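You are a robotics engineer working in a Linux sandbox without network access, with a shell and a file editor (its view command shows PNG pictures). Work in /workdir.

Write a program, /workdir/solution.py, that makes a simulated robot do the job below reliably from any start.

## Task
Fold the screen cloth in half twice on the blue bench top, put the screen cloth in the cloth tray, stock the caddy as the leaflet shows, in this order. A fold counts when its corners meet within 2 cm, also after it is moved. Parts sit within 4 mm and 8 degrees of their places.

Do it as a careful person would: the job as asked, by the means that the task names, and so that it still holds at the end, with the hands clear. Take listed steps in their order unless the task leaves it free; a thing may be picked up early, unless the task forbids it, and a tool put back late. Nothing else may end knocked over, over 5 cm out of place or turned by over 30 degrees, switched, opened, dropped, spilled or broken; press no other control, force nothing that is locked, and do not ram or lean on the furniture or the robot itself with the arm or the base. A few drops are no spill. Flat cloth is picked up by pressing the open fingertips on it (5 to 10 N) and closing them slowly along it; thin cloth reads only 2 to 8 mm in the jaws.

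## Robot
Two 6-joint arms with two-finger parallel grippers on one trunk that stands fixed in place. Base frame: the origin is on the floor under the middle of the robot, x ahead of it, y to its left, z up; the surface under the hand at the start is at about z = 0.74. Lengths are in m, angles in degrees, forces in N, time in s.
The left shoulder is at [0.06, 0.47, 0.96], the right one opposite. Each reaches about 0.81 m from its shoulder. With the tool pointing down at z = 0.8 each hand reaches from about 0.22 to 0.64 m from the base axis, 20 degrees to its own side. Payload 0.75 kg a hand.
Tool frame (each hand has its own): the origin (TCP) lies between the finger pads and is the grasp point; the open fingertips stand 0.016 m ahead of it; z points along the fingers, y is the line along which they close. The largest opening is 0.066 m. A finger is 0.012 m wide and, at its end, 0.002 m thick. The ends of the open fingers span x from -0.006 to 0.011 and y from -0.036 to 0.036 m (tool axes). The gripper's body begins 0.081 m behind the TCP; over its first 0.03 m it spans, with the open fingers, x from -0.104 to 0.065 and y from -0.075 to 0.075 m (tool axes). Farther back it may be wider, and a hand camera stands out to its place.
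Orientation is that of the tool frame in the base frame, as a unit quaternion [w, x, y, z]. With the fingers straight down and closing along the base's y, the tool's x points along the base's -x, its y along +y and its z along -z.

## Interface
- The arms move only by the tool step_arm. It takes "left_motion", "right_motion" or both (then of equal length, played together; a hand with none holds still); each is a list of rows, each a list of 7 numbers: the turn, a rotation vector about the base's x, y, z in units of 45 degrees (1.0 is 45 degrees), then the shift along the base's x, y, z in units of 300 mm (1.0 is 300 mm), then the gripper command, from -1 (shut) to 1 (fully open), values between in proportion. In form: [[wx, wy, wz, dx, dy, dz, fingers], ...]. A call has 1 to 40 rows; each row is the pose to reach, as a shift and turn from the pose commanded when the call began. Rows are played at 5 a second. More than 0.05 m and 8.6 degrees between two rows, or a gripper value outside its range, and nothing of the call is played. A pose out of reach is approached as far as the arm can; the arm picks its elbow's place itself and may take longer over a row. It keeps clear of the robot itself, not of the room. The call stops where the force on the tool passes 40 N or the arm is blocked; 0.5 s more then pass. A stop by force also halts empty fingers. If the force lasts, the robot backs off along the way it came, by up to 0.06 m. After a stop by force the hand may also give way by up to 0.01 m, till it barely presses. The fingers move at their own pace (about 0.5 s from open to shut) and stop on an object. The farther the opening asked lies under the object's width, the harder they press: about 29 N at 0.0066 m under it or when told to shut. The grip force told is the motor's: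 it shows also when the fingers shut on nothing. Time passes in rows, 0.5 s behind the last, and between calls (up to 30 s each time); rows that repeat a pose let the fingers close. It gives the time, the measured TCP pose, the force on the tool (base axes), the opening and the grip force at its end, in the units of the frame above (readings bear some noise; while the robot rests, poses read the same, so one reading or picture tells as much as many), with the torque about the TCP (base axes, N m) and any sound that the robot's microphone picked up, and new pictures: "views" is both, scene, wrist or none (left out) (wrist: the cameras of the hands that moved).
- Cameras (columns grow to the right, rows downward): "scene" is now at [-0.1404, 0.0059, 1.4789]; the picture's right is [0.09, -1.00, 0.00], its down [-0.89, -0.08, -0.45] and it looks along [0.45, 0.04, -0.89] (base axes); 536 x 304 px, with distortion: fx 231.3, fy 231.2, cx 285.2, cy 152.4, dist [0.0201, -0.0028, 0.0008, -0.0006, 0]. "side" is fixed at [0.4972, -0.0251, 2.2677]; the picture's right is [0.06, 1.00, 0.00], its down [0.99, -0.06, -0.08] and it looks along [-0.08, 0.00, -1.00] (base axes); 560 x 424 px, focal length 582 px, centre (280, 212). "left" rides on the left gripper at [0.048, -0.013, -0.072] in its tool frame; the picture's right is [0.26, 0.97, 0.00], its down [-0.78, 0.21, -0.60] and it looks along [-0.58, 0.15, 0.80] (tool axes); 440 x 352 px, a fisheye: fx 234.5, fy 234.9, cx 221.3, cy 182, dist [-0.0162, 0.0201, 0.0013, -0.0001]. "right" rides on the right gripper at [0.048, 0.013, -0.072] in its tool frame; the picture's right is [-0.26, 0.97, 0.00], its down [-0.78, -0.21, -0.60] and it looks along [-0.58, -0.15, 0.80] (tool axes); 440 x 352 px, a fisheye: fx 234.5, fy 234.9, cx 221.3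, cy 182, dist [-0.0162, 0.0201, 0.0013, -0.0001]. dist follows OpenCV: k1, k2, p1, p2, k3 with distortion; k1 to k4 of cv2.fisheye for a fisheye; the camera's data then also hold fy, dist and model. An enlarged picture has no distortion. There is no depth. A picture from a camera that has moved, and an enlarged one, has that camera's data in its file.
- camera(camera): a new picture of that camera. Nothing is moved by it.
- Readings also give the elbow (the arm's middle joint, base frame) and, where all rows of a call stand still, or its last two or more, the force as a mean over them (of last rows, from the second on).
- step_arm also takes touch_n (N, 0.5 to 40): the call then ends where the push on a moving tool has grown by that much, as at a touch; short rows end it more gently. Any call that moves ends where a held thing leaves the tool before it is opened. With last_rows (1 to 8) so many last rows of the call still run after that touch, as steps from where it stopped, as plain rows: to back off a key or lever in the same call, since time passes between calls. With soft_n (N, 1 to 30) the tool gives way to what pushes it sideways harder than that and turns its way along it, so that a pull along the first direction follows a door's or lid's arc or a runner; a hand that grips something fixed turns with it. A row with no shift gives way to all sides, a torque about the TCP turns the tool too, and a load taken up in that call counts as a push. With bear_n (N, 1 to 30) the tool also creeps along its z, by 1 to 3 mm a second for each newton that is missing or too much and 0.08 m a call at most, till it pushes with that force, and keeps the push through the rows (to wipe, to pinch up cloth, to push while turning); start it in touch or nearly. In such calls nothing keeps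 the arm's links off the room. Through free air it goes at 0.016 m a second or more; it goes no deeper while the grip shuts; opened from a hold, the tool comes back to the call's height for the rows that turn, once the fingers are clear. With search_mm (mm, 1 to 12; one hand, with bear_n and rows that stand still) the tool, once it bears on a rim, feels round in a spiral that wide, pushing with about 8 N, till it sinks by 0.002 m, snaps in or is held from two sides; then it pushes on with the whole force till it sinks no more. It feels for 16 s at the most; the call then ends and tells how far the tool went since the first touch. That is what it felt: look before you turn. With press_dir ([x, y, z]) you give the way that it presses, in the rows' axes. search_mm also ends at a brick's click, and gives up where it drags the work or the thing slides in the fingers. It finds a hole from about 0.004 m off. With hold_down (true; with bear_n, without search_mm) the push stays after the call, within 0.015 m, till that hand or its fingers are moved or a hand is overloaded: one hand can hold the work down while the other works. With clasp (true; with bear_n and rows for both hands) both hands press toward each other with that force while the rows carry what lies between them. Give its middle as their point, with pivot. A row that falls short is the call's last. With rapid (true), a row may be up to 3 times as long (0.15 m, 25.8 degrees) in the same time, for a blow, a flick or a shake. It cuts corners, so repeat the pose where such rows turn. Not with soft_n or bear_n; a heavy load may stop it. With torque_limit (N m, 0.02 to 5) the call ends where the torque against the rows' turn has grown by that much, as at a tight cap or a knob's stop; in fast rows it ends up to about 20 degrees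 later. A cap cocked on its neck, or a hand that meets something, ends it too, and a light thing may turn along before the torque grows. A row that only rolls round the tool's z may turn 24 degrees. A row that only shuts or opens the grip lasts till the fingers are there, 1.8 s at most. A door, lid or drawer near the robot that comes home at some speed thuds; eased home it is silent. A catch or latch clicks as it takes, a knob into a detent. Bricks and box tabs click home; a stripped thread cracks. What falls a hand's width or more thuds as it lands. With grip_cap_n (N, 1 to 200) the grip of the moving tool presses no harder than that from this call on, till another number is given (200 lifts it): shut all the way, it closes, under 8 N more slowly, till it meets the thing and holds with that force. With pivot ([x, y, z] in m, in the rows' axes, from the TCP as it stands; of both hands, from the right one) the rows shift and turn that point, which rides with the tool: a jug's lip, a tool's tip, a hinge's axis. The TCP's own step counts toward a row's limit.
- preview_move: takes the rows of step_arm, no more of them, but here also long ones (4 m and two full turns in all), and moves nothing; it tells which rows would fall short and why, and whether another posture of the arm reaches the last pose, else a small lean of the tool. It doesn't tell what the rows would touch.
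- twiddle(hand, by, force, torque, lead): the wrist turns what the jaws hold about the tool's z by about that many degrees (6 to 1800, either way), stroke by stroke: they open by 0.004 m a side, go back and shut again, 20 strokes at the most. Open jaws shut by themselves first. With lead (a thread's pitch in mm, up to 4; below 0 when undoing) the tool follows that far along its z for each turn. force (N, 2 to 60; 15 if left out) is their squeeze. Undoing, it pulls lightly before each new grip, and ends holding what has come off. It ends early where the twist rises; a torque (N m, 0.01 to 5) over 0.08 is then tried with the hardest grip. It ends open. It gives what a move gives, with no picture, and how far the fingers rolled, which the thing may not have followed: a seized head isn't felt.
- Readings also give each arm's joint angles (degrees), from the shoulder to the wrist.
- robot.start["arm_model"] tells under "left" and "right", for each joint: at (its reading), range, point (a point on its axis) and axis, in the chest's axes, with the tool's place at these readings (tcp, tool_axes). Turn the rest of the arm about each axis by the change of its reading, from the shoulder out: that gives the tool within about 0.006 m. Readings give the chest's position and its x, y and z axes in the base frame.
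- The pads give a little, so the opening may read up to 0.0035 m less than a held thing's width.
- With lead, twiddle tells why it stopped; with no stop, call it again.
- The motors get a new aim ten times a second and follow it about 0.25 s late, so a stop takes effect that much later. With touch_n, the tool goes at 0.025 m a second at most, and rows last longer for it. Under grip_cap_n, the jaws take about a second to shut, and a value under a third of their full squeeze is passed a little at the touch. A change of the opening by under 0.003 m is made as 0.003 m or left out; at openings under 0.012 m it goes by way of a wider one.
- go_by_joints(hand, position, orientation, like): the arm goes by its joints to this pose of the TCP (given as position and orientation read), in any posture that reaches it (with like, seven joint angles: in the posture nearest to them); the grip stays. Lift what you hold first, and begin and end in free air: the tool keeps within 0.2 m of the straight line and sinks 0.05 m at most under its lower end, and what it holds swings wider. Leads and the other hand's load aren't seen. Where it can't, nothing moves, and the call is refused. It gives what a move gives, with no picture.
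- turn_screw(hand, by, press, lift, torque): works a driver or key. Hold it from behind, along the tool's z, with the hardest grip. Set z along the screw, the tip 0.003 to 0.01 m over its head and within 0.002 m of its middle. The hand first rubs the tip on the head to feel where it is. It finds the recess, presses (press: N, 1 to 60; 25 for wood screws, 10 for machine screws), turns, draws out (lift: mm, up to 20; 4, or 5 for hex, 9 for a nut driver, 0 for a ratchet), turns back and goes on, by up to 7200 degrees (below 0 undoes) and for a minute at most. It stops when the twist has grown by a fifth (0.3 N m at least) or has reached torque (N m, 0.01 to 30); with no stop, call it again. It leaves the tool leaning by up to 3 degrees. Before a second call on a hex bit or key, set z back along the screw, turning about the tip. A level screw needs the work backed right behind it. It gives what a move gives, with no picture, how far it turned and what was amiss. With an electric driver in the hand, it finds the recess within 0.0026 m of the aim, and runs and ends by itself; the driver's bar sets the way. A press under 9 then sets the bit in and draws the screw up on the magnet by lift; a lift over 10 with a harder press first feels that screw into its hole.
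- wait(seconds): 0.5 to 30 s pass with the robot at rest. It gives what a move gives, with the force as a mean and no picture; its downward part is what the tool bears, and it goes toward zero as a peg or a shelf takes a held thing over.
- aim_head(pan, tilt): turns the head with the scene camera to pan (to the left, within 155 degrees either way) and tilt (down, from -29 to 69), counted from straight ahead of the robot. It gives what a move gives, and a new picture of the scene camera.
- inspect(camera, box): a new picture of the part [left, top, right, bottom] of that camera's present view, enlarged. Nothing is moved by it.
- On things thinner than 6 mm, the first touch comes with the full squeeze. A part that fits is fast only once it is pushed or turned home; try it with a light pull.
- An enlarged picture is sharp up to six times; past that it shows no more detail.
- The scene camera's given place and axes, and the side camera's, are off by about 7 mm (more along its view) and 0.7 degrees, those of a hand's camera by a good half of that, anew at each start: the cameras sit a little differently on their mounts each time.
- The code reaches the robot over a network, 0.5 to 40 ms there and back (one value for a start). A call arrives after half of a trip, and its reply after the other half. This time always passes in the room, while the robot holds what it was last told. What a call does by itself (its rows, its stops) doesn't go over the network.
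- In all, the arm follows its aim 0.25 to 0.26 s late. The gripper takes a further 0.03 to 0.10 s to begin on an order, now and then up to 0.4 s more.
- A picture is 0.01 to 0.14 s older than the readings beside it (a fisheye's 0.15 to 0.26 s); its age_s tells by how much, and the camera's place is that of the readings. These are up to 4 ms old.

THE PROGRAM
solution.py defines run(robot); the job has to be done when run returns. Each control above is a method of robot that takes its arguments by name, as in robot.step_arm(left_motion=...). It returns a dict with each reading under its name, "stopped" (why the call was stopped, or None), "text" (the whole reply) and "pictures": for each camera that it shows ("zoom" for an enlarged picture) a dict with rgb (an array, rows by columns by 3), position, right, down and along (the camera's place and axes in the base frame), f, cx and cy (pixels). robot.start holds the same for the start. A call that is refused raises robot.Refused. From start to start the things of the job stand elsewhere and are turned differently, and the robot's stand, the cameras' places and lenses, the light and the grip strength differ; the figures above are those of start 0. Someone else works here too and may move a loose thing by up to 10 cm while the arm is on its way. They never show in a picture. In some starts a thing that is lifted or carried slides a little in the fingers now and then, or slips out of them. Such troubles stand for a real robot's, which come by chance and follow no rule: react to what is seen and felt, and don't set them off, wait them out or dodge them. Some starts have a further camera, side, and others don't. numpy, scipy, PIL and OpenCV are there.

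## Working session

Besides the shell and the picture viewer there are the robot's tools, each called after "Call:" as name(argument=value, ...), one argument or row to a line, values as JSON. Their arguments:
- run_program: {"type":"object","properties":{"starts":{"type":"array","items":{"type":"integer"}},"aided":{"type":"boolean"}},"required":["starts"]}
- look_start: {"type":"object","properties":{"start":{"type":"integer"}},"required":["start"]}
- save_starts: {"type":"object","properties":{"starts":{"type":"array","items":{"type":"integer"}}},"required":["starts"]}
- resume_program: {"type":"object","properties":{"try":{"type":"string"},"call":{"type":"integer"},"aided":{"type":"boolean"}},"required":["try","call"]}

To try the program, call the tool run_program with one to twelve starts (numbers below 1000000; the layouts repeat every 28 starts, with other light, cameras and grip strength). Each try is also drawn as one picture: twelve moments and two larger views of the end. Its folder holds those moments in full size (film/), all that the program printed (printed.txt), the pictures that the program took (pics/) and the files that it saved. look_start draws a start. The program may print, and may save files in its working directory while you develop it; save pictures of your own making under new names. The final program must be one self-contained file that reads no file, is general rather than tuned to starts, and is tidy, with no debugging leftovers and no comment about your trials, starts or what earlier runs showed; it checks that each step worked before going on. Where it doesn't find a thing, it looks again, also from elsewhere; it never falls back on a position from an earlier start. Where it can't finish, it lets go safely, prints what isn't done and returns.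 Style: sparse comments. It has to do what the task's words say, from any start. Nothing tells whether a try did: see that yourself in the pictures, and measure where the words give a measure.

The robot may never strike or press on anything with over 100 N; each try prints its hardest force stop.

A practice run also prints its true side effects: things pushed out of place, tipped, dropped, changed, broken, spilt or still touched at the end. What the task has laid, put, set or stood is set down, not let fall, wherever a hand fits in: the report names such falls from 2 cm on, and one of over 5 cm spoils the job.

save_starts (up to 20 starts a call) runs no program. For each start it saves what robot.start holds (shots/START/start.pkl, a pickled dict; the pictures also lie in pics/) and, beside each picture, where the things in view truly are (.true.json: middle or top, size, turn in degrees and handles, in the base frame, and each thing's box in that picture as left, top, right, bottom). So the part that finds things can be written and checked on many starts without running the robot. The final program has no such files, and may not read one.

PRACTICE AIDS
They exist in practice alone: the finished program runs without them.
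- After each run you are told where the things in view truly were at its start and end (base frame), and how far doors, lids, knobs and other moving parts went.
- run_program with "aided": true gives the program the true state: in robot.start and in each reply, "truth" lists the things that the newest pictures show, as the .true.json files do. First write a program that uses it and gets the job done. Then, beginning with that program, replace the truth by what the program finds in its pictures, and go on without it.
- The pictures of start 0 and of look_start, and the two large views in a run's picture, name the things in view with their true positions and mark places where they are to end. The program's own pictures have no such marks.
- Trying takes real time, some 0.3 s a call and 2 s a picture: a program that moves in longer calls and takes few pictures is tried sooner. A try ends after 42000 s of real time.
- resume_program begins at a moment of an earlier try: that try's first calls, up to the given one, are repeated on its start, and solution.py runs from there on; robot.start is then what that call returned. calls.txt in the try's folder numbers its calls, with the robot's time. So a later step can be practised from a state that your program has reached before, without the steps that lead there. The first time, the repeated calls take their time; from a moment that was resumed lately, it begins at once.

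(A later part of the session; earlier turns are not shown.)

View /workdir/v/a.png

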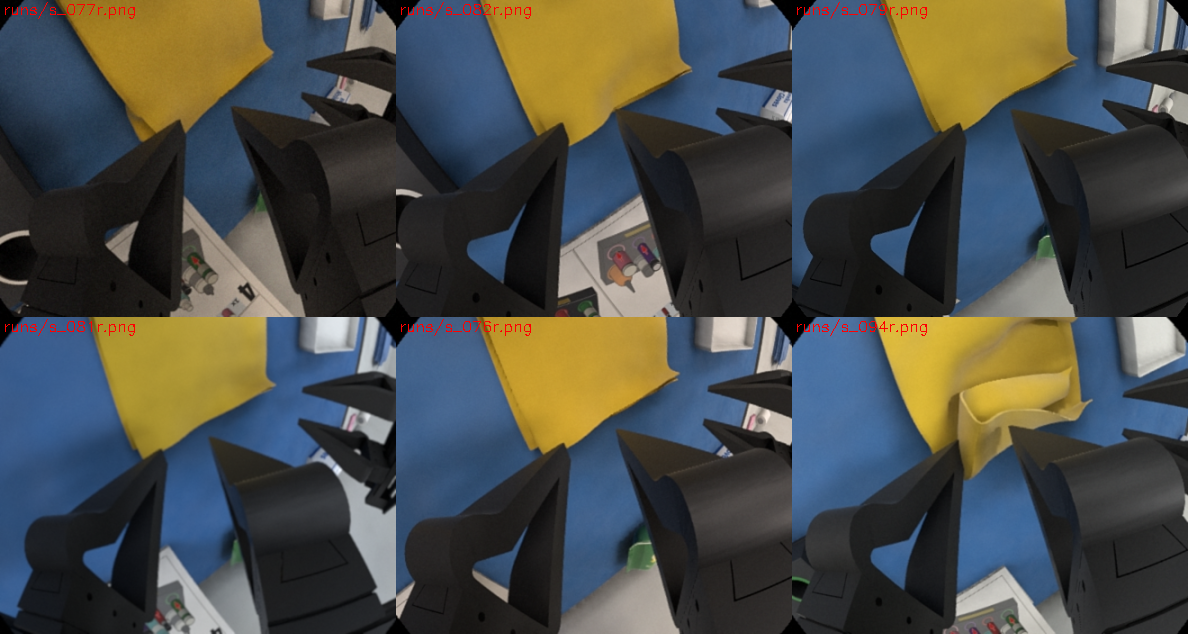

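```bash
cd /workdir && wc -l src/*.py && cat src/f_cloth.py
```

```text
  170 src/a_base.py
  284 src/b_rig.py
   53 src/c_room.py
  119 src/c_see.py
  250 src/c_things.py
  173 src/d_bench.py
  217 src/e_parts.py
  467 src/f_cloth.py
   51 src/g_run.py
 1784 total


HALF = CLOTH_SIDE / 2
EASY_REACH = 0.582
SPAN = CLOTH_SIDE - 0.036
LAYING = np.array([[0.112, 0.175], [0.106, 0.150], [0.08, 0.125], [-0.005, 0.068], [-0.045, 0.036], [-0.06, 0.03]])
INSET = 0.014
TRAY_FLOOR = 0.004
U, V = np.eye(2)


def tip_of(pose):
    return pose[:3] + axes(pose) @ [PAD_X, 0, TIP]


def incline(pose):
    return np.degrees(np.arccos(-axes(pose)[2, 2]))


def fingers_at(arm, xy, z, heading, tilt=0.0, lean=0.0, level=0.0):
    """The pose with the fingertips at a point, z over the bench; lean tips the wrist leftward.

    For more reach it is tilted by up to level degrees more, then inclined toward the shoulder.
    """
    inward = -toward(arm.outward(xy))
    way = -np.sign(inward @ toward(heading))
    for more in np.arange(0, 60, 1.5):
        R = axes([0, 0, 0, heading, tilt + way * min(more, level), 0])
        R = turn(at(left_of(inward) * np.radians(max(0, more - level)), 0)) @ turn(at(toward(heading) * -np.radians(lean), 0)) @ R
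        tcp = at(xy, BENCH + z + 0.005 * abs(R[2, 0])) - R @ [PAD_X, 0, TIP]
        if norm(tcp - R[:, 2] * arm.hand_length - arm.shoulder) < EASY_REACH:
            break
    return pose_of(tcp, R)


def hanging(rig, frame, t, z, span=SPAN):
    """Both hands at the ends of the cloth's middle line, which runs along u."""
    return {hand: fingers_at(rig.arms[hand], frame.xy(side * span / 2, t), z, frame.angle + 90 + 90 * side,
                             level=45 if z < 0.04 and frame.angle > 45 else 18 * (side > 0)) for hand, side in zip(HANDS, (1, -1))}


def closed_corner(rig, frame, s, t, z):
    return fingers_at(rig.arms["right"], frame.xy(s, t), z, frame.angle, lean=-26)


def open_corner(rig, frame, s, t, z, lean=0.0):
    return fingers_at(rig.arms["left"], frame.xy(s, t), z, frame.angle - 90, 22, lean, 18)


def across(rig, frame, s, t, z, lean=0.0):
    return fingers_at(rig.arms["left"], frame.xy(s, t), z, frame.angle + 90, 0, -lean, 35)


def overhead(rig, frame, s, t, z):
    """The left hand over a point, with its camera on one of the packet's open sides."""
    arm, xy = rig.arms["left"], frame.xy(s, t)
    return fingers_at(arm, xy, z, min(frame.angle - np.array([90, 180]), key=lambda heading: abs(wrap(heading - arm.outward(xy)))))


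def together(rig, stations, gaps=None, **options):
    return rig.move({hand: [station[hand] for station in stations] for hand in stations[0]}, gaps, **options)


def drawn_back(frame):
    """How far the strip is drawn toward the robot before it is turned over."""
    return np.clip(frame.xy(-0.132, -0.06)[0] - 0.245, 0, 0.09)


def strip_work(rig, frame):
    """The hands' poses in making a strip and folding it: hand, opening, the incline that does no harm, poses."""
    lays, back = [hanging(rig, frame, t, z) for t, z in LAYING[[1, -1]]], drawn_back(frame)
    return (("left", 0.04, 30, [lay["left"] for lay in lays]), ("right", 0.01, 36, [lay["right"] for lay in lays]),
            ("right", 0.02, 36, [closed_corner(rig, frame, s, -0.06, z) for s, z in ((-0.132, 0.014), (0.05 - back, 0.06), (0.11 - back, 0.02))]),
            ("left", 0.044, 26, [open_corner(rig, frame, s, 0.045, 0) for s in (-0.133, 0.12 - back)]),
            ("left", 0.04, 10, [across(rig, frame, s - back, t, 0) for s, t in ((0.15, 0.06), (0.02, 0.01))]))


def strip_points(frame, open_edge=0.075):
    return at(frame.xy(*block([-HALF, -0.08, 0], [HALF, open_edge, 0], 0.02)[:, :2].T), CLOTH_Z)


def strip_merit(rig, frame, solids, edge):
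    """The least clearance of cloth and hands, less a toll for long reaches."""
    outline = strip_points(frame)
    room = [clearance(outline, solids) + 0.012, outline[:, 0].min() - edge + 0.015]
    if min(room) < 0.005:
        return min(room) - 1
    toll, work = 0.3 * max(0, -clearance(strip_points(frame, LAYING[0, 0] + 0.02), solids)), strip_work(rig, frame)
    for hand, gap, harmless, poses in work:
        room.append(clearance(swept(hand, poses, gap), solids))
        toll += max(0, max(map(incline, poses)) - harmless) ** 2 * 3e-5 + max(0, max(map(rig.arms[hand].stretch, poses)) - EASY_REACH)
    return min(*room, 0.02) - toll - 4e-5 * work[0][3][-1][5] ** 2


def plan_strip(rig, near, solids, edge):
    def merit(place):
        return strip_merit(rig, Frame(place[:2], place[2]), solids, edge)
    places = block([0.4, near[1] - 0.06, 0], [0.49, near[1] + 0.09, 0], 0.03)
    found = [max((place + [0, 0, angle] for place in places), key=merit) for angle in (0, 15)]
    for step in (0.015, 0.008, 0.004):
        changes = block([-1] * 3, [1] * 3, 1) * [step, step, 400 * step]
        found = [max(place + changes, key=merit) for place in found]
    best = max(found, key=merit)
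    return Frame(best[:2], best[2]), merit(best)


def middle_line(corners):
    """The line to fold along, u pointing to the left, and its length."""
    left, right = corners[:2].mean(0), corners[2:].mean(0)
    return Frame((left + right) / 2 - 0.001 * left_of(unit(left - right)), bearing(left - right)), norm(left - right)


def slide_caddy(rig, bench, needed, pin):
    """Takes the caddy by the web between two holes and draws it off the needed points, while the left hand pins the cloth."""
    def room(shift):
        caddy = caddy_at(bench.caddy + [*shift, 0])
        return min([clearance(needed, [caddy])] + [caddy.distance(foot) - part.radius + 0.01 for part, foot in bench.parts.items()])
    if bench.caddy_drawn:
        raise Failed("the cloth is caught under the caddy")
    arm, shift = rig.arms["right"], max(0.025 * toward(np.arange(0, 360, 15)), key=room)
    web = min(bench.caddy[:2] + spun([[-0.088, -0.002], [0.087, -0.002]], bench.caddy[2]), key=lambda xy: norm(needed[:, :2] - xy).min())
    heading = min(bench.caddy[2] + np.array([0, 180]), key=lambda heading: abs(wrap(heading - arm.outward(web))))
    start, end = (fingers_at(arm, xy, CADDY_TOP - BENCH - 0.011, heading) for xy in (web, web + shift))
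    go(rig, {"left": raised(pin, 0.12)}, {"left": 0.04})
    touch_down(rig, {"left": pin}, 0.04, 14)
    travel(rig, start, TRAVEL, {"right": 0.06})
    if rig.move({"right": [raised(start, 0.025), start]}, pace=0.01):
        rig.grip({"right": 0.0}, rows=3, rest=2, grip_cap_n=GRIP)
        note("web", rig.gap("right") * 1000, shift * 1000)
        rig.move({"right": [raised(start, 0.012), raised(end, 0.012)]}, pace=0.004)
        note("slid", (rig.pose("right") - end)[:3] * 1000, rig.reading["right_force"], rig.reading["left_force"])
        note("look", "right")
        rig.move({"right": raised(end, -0.001)}, pace=0.004)
    bench.caddy_drawn = True
    release(rig, 0.055)
    park(rig, "left")
    bench.survey()


def make_room(rig, bench, corners):
    """Plans where the strip will lie; None if things stood in the way and had to be set aside."""
    line, length = middle_line(corners)
    pinch = swept("right", [hanging(rig, line, 0, z, length - 0.036)["right"] for z in (0, 0.03, 0.06)], 0.04)
    spread = at(line.xy(*block([-HALF, -HALF, 0], [HALF, HALF, 0], 0.005)[:, :2].T), CLOTH_Z)
    if clearance(np.vstack([pinch, spread]), [caddy_at(bench.caddy)]) < 0.003:
        return slide_caddy(rig, bench, np.vstack([pinch, spread]), hanging(rig, line, 0, 0.001, length - 0.08)["left"])
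    blocking = [part for part, foot in bench.parts.items() if clearance(pinch, part.solids(foot)) < 0.009]
    backdrop = [Backdrop(rig.whole)]
    frame, merit = plan_strip(rig, line.origin, bench.solids(blocking) + backdrop, bench.edge)
    if merit < 0.004:
        frame, merit = plan_strip(rig, line.origin, bench.solids(PARTS) + backdrop, bench.edge)
    needed = np.vstack([pinch, strip_points(frame)] + [swept(hand, poses, gap) for hand, gap, _, poses in strip_work(rig, frame)])
    blocking = [part for part, foot in bench.parts.items() if clearance(needed, part.solids(foot)) < 0.004 or part in blocking]
    note("plan", frame.origin * 1000, frame.angle, merit * 1000, [part.name for part in blocking])
    for part in blocking:
        Errand(bench, part).persist(Errand.set_aside, np.vstack([needed, spread]))
    return None if blocking else frame


def rim_in(view, frame, ground=blue, height=0.0):
    points, normals = rim_on_bench(view, *cloth_rim(view, ground), CLOTH_Z + height)
    return frame.local(points), spun(normals, -frame.angle)


def edge_near(rim, place, out, width=0.025):
    """How far the rim that faces the way out lies beyond a place; None if it is not seen."""
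    points, normals = rim
    beyond, aside = (points - place) @ out, cross2(points - place, np.array(out))
    good = (normals @ out > 0.75) & (np.abs(aside) < width) & (np.abs(beyond) < 0.05)
    return np.median(beyond[good]) if good.sum() > 5 else None


def corner_near(rim, place, along):
    """The open corner near a place, at the end of the cloth that faces the way along; None if it is not seen."""
    corner = np.array(place, float)
    for _ in range(2):
        end, side = edge_near(rim, corner - 0.022 * V, along, 0.018), edge_near(rim, corner - 0.025 * along, V, 0.02)
        corner += (end or 0) * along + (side or 0) * V
    return None if end is None or side is None else corner


def touch_down(rig, poses, gap, force):
    go(rig, {hand: [raised(pose, 0.028), raised(pose, 0.008)] for hand, pose in poses.items()}, dict.fromkeys(poses, gap), pace=0.008)
    return rig.press(poses, force)


def pinch_line(rig, line, length, gap=0.04, force=8, slack=0.01):
    """Pinches the cloth near both ends of a line and lifts it a little; gives the span to carry it by."""
    poses, empty = hanging(rig, line, 0, 0.001, length - 0.036), HANDS
    for _ in range(4):
        touch_down(rig, {hand: poses[hand] for hand in empty}, gap, force)
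        note("down", *[line.local(tip_of(rig.pose(hand))) * 1000 - [side * (length - 0.036) * 500, 0] for hand, side in zip(HANDS, (1, -1))])
        for hand in empty:
            for rows in (6, 2, 1):
                if rig.gap(hand) > gap / 2:
                    rig.press({hand: poses[hand]}, force - 1)
                if rig.grip({hand: 0.0}, rows=rows, rest=2, grip_cap_n=20):
                    break
        note("pinch", [rig.gap(hand) for hand in HANDS], *[line.local(tip_of(rig.pose(hand))) * 1000 - [side * (length - 0.036) * 500, 0] for hand, side in zip(HANDS, (1, -1))], poses["right"][4], (tip_of(rig.pose("right"))[2] - BENCH) * 1000)
        if min(map(rig.gap, HANDS)) > 0.001:
            span = norm(tip_of(rig.pose("left")) - tip_of(rig.pose("right"))) - slack
            together(rig, [hanging(rig, line, 0, z, span + less) for z, less in ((0.005, 0.4 * slack), (0.012, 0), (0.025, 0))], pace=0.008)
            if min(map(rig.gap, HANDS)) > 0.001:
                return span
            together(rig, [hanging(rig, line, 0, 0.005, span + slack)], pace=0.008)
        empty = [hand for hand in HANDS if rig.gap(hand) <= 0.001]
        go(rig, {hand: raised(poses[hand], 0.02) for hand in empty}, dict.fromkeys(empty, gap), pace=0.008, grip_cap_n=200)
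    raise Failed("the cloth could not be pinched")


def take_cloth(rig, bench):
    """Gets hold of the spread cloth by its middle line; gives that line, the span and the place for the strip."""
    for _ in range(5):
        scene = see_cloth(rig)
        frame = make_room(rig, bench, corners_in(rig, scene))
        if frame is None:
            park(rig, "right")
            continue
        line, length = middle_line(corners_in(rig, scene))
        together(rig, [hanging(rig, line, 0, 0.16, CLOTH_SIDE)], dict.fromkeys(HANDS, 0.04), rest=2)
        if not has_moved(rig, scene, rig.zoom(around(line.origin, 0.25))):
            for hand in HANDS:
                match_rim(rig, rig.wrist(hand), scene)
            line, length = middle_line(corners_in(rig, scene))
            together(rig, [hanging(rig, line, 0, z, length - 0.036) for z in (0.12, 0.035)], pace=0.02)
            if not has_moved(rig, scene, rig.zoom(around(line.origin, 0.25))):
                return line, pinch_line(rig, line, length), frame
        park(rig, *HANDS)
        bench.see_tray()
        bench.survey()
        park(rig, "right")
    raise Failed("the cloth does not stay in its place")


def lay_strip(rig, line, span, frame):
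    """Lets the cloth hang in half, turns it and lays it down; the right hand keeps its hold."""
    top, over = LAYING[0, 1], Frame(frame.xy(0, LAYING[0, 0]), frame.angle)
    together(rig, [hanging(rig, line, 0, z, span) for z in (0.045, 0.1, top)], pace=0.015)
    together(rig, [hanging(rig, between(line, over, k), 0, top, span) for k in np.linspace(0.125, 1, 8)], pace=0.02, rest=6)
    note("hang", over)
    stations = [hanging(rig, frame, t, z, span) for t, z in LAYING[1:]]
    t, z = LAYING[-1]
    stations[-1]["right"] = closed_corner(rig, frame, -span / 2, t, z)
    together(rig, stations, pace=0.012)
    note("laid", [rig.gap(hand) for hand in HANDS])
    rig.grip({"left": 0.03}, rows=2, rest=1, grip_cap_n=200)
    rig.move({"left": raised(rig.pose("left"), 0.04), "right": closed_corner(rig, frame, -span / 2 - 0.004, t - 0.004, 0.013)}, pace=0.008)
    go(rig, {"left": [hanging(rig, frame, 0.12, 0.15, 0.2)["left"], open_corner(rig, frame, -0.07, 0.17, 0.16)]})


def close_by(rig, way, gap, shift, roll=0.0, lead=0.0, force=20):
    """Closes the left hand while it moves along way, so that its rear finger pushes the cloth's edge."""
    steps = []
    for part in np.r_[np.linspace(0.1, 1, 10), 1, 1]:
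        tip = at(-left_of(way), 0) * roll * part
        steps.append([*tip, *(at(way * (shift * part + lead * min(1, 3 * part)), 0) + np.cross(np.radians(tip), TIP * UP)), gap * (1 - part)])
    if not rig.push({"left": steps}, grip_cap_n=force):
        rig.grip({"left": 0.0}, rest=2)


def straddle(rig, frame, posture, edge, t, out, gap, lean, force, outside=0.005):
    """Sets the left hand down with one finger on the cloth and the other just beyond its end, which faces out along u."""
    s = edge + out * (outside - gap / 2)
    for _ in range(3):
        touch_down(rig, {"left": posture(rig, frame, s, t, 0.002, out * lean)}, gap, force)
        rig.grip({"left": gap}, rest=1)
        pose = rig.pose("left")
        finger = max((frame.local(pose[:3] + axes(pose) @ [0.008, side * rig.gap("left") / 2, TIP]) for side in (-1, 1)), key=lambda at_: out * at_[0])
        beyond = edge_near(rim_in(rig.wrist("left"), frame), finger, out * U, 0.02)
        note("land", (finger - [edge, t]) * 1000, beyond and beyond * 1000, (tip_of(pose)[2] - BENCH) * 1000, pose[5])
        if beyond is None or abs(beyond + outside) < 0.0055:
            break
        s += out * (beyond + outside)
        rig.move({"left": raised(pose, 0.025)}, pace=0.012)


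def take_open_corner(rig, frame, corner, gap=0.044):
    """Pinches both layers at the strip's near end, with the left hand; gives that corner."""
    for _ in range(3):
        go(rig, {"left": open_corner(rig, frame, corner[0] + 0.015, corner[1] - 0.005, 0.05)}, {"left": gap}, rest=2, grip_cap_n=200)
        seen = corner_near(rim_in(rig.wrist("left"), frame), corner, -U)
        corner = corner if seen is None else seen
        note("near", corner * 1000)
        note("save", "strip", None, frame, corner)
        straddle(rig, frame, open_corner, corner[0], corner[1] - INSET, -1, gap, 3.1, 6)
        close_by(rig, frame.u, gap, gap / 2, lead=0.002)
        note("closed", rig.gap("left") * 1000)
        for _ in range(2):
            if rig.gap("left") > 0.0075:
                rig.grip({"left": rig.gap("left") + 0.006}, rest=1)
                rig.grip({"left": 0.0}, rest=2, grip_cap_n=200)
                note("again", rig.gap("left") * 1000)
        if rig.gap("left") > 0.0015:
            return corner
    raise Failed("the strip's end could not be pinched")


def shake_off(rig, hand, depth):
    """As long as cloth clings to a pad, the open hand goes down again and works its jaws."""
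    gap, high = rig.gap(hand), rig.pose(hand)
    pads = np.array([[[PAD_X, side * (gap / 2 - 0.005), z] for z in np.linspace(-0.004, 0.004, 9)] for side in (-1, 1)])
    for _ in range(3):
        view = rig.wrist(hand)
        covered = sample(yellow(view.rgb).astype(np.float32), view.pixel(view.tool[0] + pads @ view.tool[1].T)).mean(1)
        note("cling", covered)
        if covered.max() < 0.7:
            return
        rig.move({hand: raised(high, -depth)}, pace=0.01)
        for opening in (0.004, gap):
            rig.grip({hand: opening}, rest=1)
        rig.move({hand: high}, pace=0.015)


def fold_strip(rig, frame):
    """Takes the strip's near end by both corners and lays it on the far end; gives the packet's open corner."""
    rim = rim_in(rig.zoom(around(frame.origin, 0.2)), frame)
    near, far = (corner_near(rim, [way * HALF, 0.07], way * U) for way in (-1, 1))
    note("cloth", frame, "f1", near, far, [edge_near(rim, [s, -0.075], -V, 0.03) for s in (-0.05, 0.11)])
    if near is None or far is None:
        raise Failed("the folded strip is not to be seen")
    held, back = frame.local(tip_of(rig.pose("right"))), drawn_back(frame)
    near = take_open_corner(rig, frame, near)
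    t, ahead = near[1] - INSET, frame.local(tip_of(rig.pose("left")))[0] - held[0]

    def both(s, z, ahead, aside=0.0):
        return {"left": open_corner(rig, frame, s + ahead, t + aside, z), "right": closed_corner(rig, frame, s, held[1] + 0.004 + aside, z)}
    together(rig, [both(held[0] + 0.005, 0.03, ahead), both(held[0] - back + 0.02, 0.06, ahead + 0.004)], pace=0.01, rest=2)
    note("look", "left")
    note("cloth", frame, "take", rig.gap("left") * 1000, back * 1000)
    far[0] -= max(0, back - 0.012)
    aside = far[1] - near[1]
    together(rig, [both(far[0] - s, z, ahead, aside * share) for s, z, share in ((0.22, 0.08, 0.3), (0.16, 0.088, 0.6), (0.115, 0.072, 0.9))],
             pace=0.012, rest=2)
    seen = corner_near(rim_in(rig.wrist("left"), frame), far, U)
    note("cloth", frame, "far", far, seen)
    far = far if seen is None else seen
    aside = far[1] - near[1] - 0.003
    end = far[0] - 0.0535 + 0.4 * aside
    together(rig, [both(end - s, z, 0.012, aside) for s, z in ((0.045, 0.062), (0.015, 0.034), (0, 0.015))], pace=0.012)
    rig.move({"left": both(end, 0.012, 0.015, aside)["left"]}, pace=0.004)
    for s, z, more, pace in ((0.008, 0.012, 0.022, 0.004), (0.03, 0.012, 0.02, 0.006), (0.034, 0.055, 0.02, 0.015)):
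        together(rig, [both(end + s, z, more, aside)], {"left": 0.03, "right": 0.024}, pace=pace, grip_cap_n=200)
    shake_off(rig, "right", 0.043)
    go(rig, {"right": [closed_corner(rig, frame, end - 0.02, held[1] - 0.03, 0.13), PARK["right"]]})
    return far


def flatten(rig, frame, floor, corner, sweep=0.0):
    """Presses down a corner that curls up, after a low sweep toward it."""
    def finger(back, height):
        return overhead(rig, frame, *(corner - 0.004 - back * np.array([1, 0.4])), floor + height)
    go(rig, {"left": finger(sweep, 0.05)}, {"left": 0.0})
    go(rig, {"left": [finger(sweep, 0.028), finger(0.9 * sweep, 0.014), finger(0, 0.011)]}, pace=0.006)
    rig.press({"left": finger(0, 0.005)}, 4)
    go(rig, {"left": raised(rig.pose("left"), 0.04)}, pace=0.012)
    note("cloth", frame, "tap")


def trailing(packet, goal, share):
    """The packet's frame on its way to the goal, drawn crease first, so that its open end follows without skidding."""
    ahead, aside = goal.local(packet.xy(0.074)) - [0.074, 0]
    points = np.array([packet.xy(0.074), packet.xy(0.074 - max(0.06, 0.85 * aside)), goal.xy(0.074 + min(ahead, 0.18)), goal.xy(0.074)])
    while len(points) > 2:
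        points = points[:-1] + share * np.diff(points, axis=0)
    way = points[0] - points[1]
    return Frame(points[0] - share * way - 0.074 * unit(way), bearing(way))


def lay_in_tray(rig, bench, frame, corner):
    """Takes the packet by its last crease and draws it into the tray; gives its frame there."""
    gap, t = 0.04, corner[1] - 0.065
    go(rig, {"left": across(rig, frame, corner[0] - 0.138, t, 0.06)}, {"left": gap}, rest=2)
    crease = corner[0] - 0.146 - (edge_near(rim_in(rig.wrist("left"), frame), [corner[0] - 0.146, t], -U, 0.02) or 0)
    note("crease", (crease - corner[0]) * 1000)
    straddle(rig, frame, across, crease, t, -1, gap, 5, 5, 0.009)
    note("cloth", frame, "land")
    close_by(rig, frame.u, gap, 0.02, 1, 0.006, 10)
    packet, goal = Frame(frame.xy(*corner - 0.074), frame.angle), Frame(bench.tray.xy(0, 0.022), bench.tray.angle - 90)
    hold = packet.local(tip_of(rig.pose("left")))
    note("cloth", frame, "hold", hold, rig.gap("left") * 1000)
    frames = [trailing(packet, goal, share) for share in np.linspace(0, 1, 21)]
    gone = np.cumsum(norm(np.diff([f.xy(*hold) for f in frames], axis=0)))
    heights = np.minimum(np.interp(gone, [0, 0.015, 0.04, 0.1, 0.2], [0.008, 0.025, 0.037, 0.046, 0.052]),
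                         np.interp(gone[-1] - gone, [0, 0.04, 0.08], [0.021, 0.043, 0.052]))
    poses = [across(rig, f, hold[0] + 0.4 * max(0, z - 0.02), hold[1], z, min(38, 12 + 1200 * way)) for f, way, z in zip(frames[1:], gone, heights)]
    rig.move({"left": poses[:9]}, pace=0.012)
    note("cloth", frames[9], "mid", rig.gap("left") * 1000)
    rig.move({"left": poses[9:]}, pace=0.012)
    note("cloth", goal, "down", rig.gap("left") * 1000)
    rig.grip({"left": 0.02}, rows=2, rest=1, grip_cap_n=200)
    go(rig, {"left": [across(rig, goal, hold[0] - s, hold[1], z, 38) for s, z in ((0.022, 0.028), (0.035, 0.07))]}, {"left": 0.036}, pace=0.008)
    return goal


def layer_corners(view, frame, z, corner, step=0.00025):
    """How far the whole cloth reaches near a corner, and its top layer, which ends at the first sharp line."""
    places = corner + np.stack(np.meshgrid(*[np.arange(-0.05, 0.03, step)] * 2), -1)
    rgb = sample(view.rgb, view.pixel(at(frame.xy(places[..., 0], places[..., 1]), BENCH + z)))
    light, cloth, sharp = np.log(rgb[..., :2].sum(-1) + 20), grown(grown(yellow(blur(rgb, 2)), -2), 2), 0
    for angle in range(0, 180, 12):
        a, b = np.moveaxis(spun(np.stack(np.meshgrid(*[np.arange(-14, 15)] * 2), -1), angle), -1, 0)
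        kernel = a * np.exp(-a * a / 3.5 - b * b / 72)
        sharp = np.maximum(sharp, np.abs(cv2.filter2D(light - blur(light, 5), -1, 2 * kernel / np.abs(kernel).sum())))
    if cloth.mean() < 0.03:
        return None
    top = places[grown(largest(grown(cloth & (sharp < max(0.025, 3 * np.median(sharp[cloth]))), -5)), 5)]
    cloth = places[cloth]
    return cloth[cloth.sum(1) > cloth.sum(1).max() - 0.014].max(0) - 0.001, top[top.sum(1).argmax()] + 0.0025


def see_corners(rig, frame, floor, corner):
    """The packet's open corner and that of its top layer, seen from outside."""
    for _ in range(3):
        s, t = frame.local(frame.xy(*corner + 0.028) + 0.048 * toward(overhead(rig, frame, *corner, 0)[3]))
        go(rig, {"left": overhead(rig, frame, s, t, floor + 0.062)}, {"left": FULL_GAP}, rest=2)
        view = rig.wrist("left")
        pixels = view.pixel(at(frame.xy(*around(corner - 0.01, 0.04)[:, :2].T), BENCH + floor + 0.014)).clip(0, view.size - 1)
        found = layer_corners(rig.wrist("left", np.r_[pixels.min(0), pixels.max(0)]), frame, floor + 0.014, corner)
        if found is not None and np.abs(found[0] - corner).max() < 0.022:
            return found
        corner = corner - 0.03 if found is None else found[0]
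    raise Failed("the folded cloth's corner is not to be seen")


def draw_top(rig, frame, floor, corner, top):
    """Pinches the top layer alone at its corner and lays that on the others, following them as they slide."""
    def fingers(s, t, z):
        return {"left": across(rig, frame, s, t - 0.022, floor + z, 2)}

    def lower_end():
        return edge_near(rim_in(rig.wrist("left"), frame, pale if floor else blue, floor + 0.004), corner - 0.036 * V, U, 0.014)
    gap = 0.038
    s, t = top[0] + 0.004 - gap / 2, top[1]
    go(rig, fingers(s, t, 0.05), {"left": gap})
    touch_down(rig, fingers(s, t, 0.004), gap, 3)
    before = lower_end()
    close_by(rig, -frame.u, gap, 0.018)
    rig.move(fingers(frame.local(tip_of(rig.pose("left")))[0], t, 0.022), pace=0.005)
    note("cloth", frame, "pinched", rig.gap("left") * 1000)
    for z in (0.02, 0.018, 0.011):
        now = lower_end()
        s, t = corner[0] - 0.034 + (0 if None in (before, now) else now - before), corner[1] + 0.001
        note("cloth", frame, "slid", [before, now])
        rig.move(fingers(s, t, z), pace=0.005)
    rig.move(fingers(s + 0.012, t, 0.012), {"left": 0.024}, pace=0.003, grip_cap_n=200)
    together(rig, [fingers(s + 0.022, t, 0.013), fingers(s + 0.022, t, 0.05)], pace=0.006)


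def even_up(rig, frame, floor, corner, overhang=None):
    """Lays the top layer's corner flat on the others; gives the open corner, its overhang, and whether the layers meet.

    The third layer may overhang the lower two and hide them; where that is not given, corner tells where they end.
    """
    rim, top = see_corners(rig, frame, floor, corner)
    note("cloth", frame, "first", rim, top - rim)
    for last in (False, False, True):
        flatten(rig, frame, floor, top)
        rim, top = see_corners(rig, frame, floor, rim)
        if overhang is None:
            overhang = np.clip(rim[0] - corner[0], 0, 0.014)
        goal = rim - [0.7 * overhang, 0.003]
        note("cloth", frame, "seen", rim, top - rim, overhang * 1000, norm(top - goal) * 1000)
        if norm(top - goal) < 0.011 or last:
            return rim, overhang, norm(top - goal) < 0.016
        draw_top(rig, frame, floor, goal, top)
        rim, top = see_corners(rig, frame, floor, rim)
        note("cloth", frame, "drawn", rim, top - rim)
```

```bash
cd /workdir && cat src/g_run.py && cat tools/mk.sh tools/final.py tools/arg2.sh
```

```text
def let_go(rig):
    """Lowers what the hands still hold till it rests, opens them and takes them away."""
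    for hand in HANDS:
        if rig.arms[hand].order < 0.005 < 5 * rig.gap(hand):
            pose = rig.pose(hand)
            rig.move({hand: raised(pose, min(0, BENCH + 0.03 - pose[2]))}, pace=0.005, touch_n=8)
    rig.grip({hand: max(0.03, min(FULL_GAP, rig.gap(hand) + 0.01)) for hand in HANDS}, rows=3, rest=1, grip_cap_n=200)
    for hand in HANDS:
        pose = rig.pose(hand)
        rig.move({hand: [raised(pose, max(0, BENCH + 0.21 - pose[2])), PARK[hand]]})


def do_cloth(rig, bench, undone):
    line, span, frame = take_cloth(rig, bench)
    lay_strip(rig, line, span, frame)
    corner = fold_strip(rig, frame)
    note("cloth", frame, "f2")
    flatten(rig, frame, 0.0, corner - [0.007, 0.004], 0.018)
    corner, overhang, _ = even_up(rig, frame, 0.0, corner)
    note("save", "packet", bench, frame, corner, overhang)
    undone.pop(0)
    frame = lay_in_tray(rig, bench, frame, corner)
    note("save", "tray", bench, frame)
    even_up(rig, frame, TRAY_FLOOR, np.array([0.074, 0.068]), 0.6 * overhang)
    park(rig, "left")
    undone.pop(0)


def run(robot):
    rig = Rig(robot)
    bench = Bench(rig)
    undone = ["folding the cloth", "putting it in the tray"] + ["stocking the " + part.name for part in PARTS]
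    try:
        park(rig, *HANDS)
        for hand, side in (("right", -1), ("left", 1)):
            calibrate(rig, hand, side)
        bench.see_tray()
        bench.survey()
        park(rig, "right")
        do_cloth(rig, bench, undone)
        bench.survey()
        for part in PARTS:
            Errand(bench, part).persist(Errand.insert)
            undone.pop(0)
        park(rig, "right")
    except (Failed, robot.Refused) as trouble:
        note("FAILED", trouble)
        print(f"Stopped: {trouble}. Not done: {', '.join(undone)}.")
        let_go(rig)
#!/bin/sh
cd /workdir; cat src/[a-g]_*.py exp/dbg.py exp/h1.py "$@" > solution.py; python3 tools/lint.py
import glob,re,sys
src=''.join(open(f).read() for f in sorted(glob.glob('/workdir/src/[a-g]_*.py')))
src=''.join(l for l in src.splitlines(True) if not re.match(r'\s*note\(',l))
open(sys.argv[1] if len(sys.argv)>1 else '/workdir/solution.py','w').write(src)
#!/bin/sh
cd /workdir; echo "A=dict($2)" > exp/arg.py; tools/mk.sh exp/arg.py exp/$1.py
```

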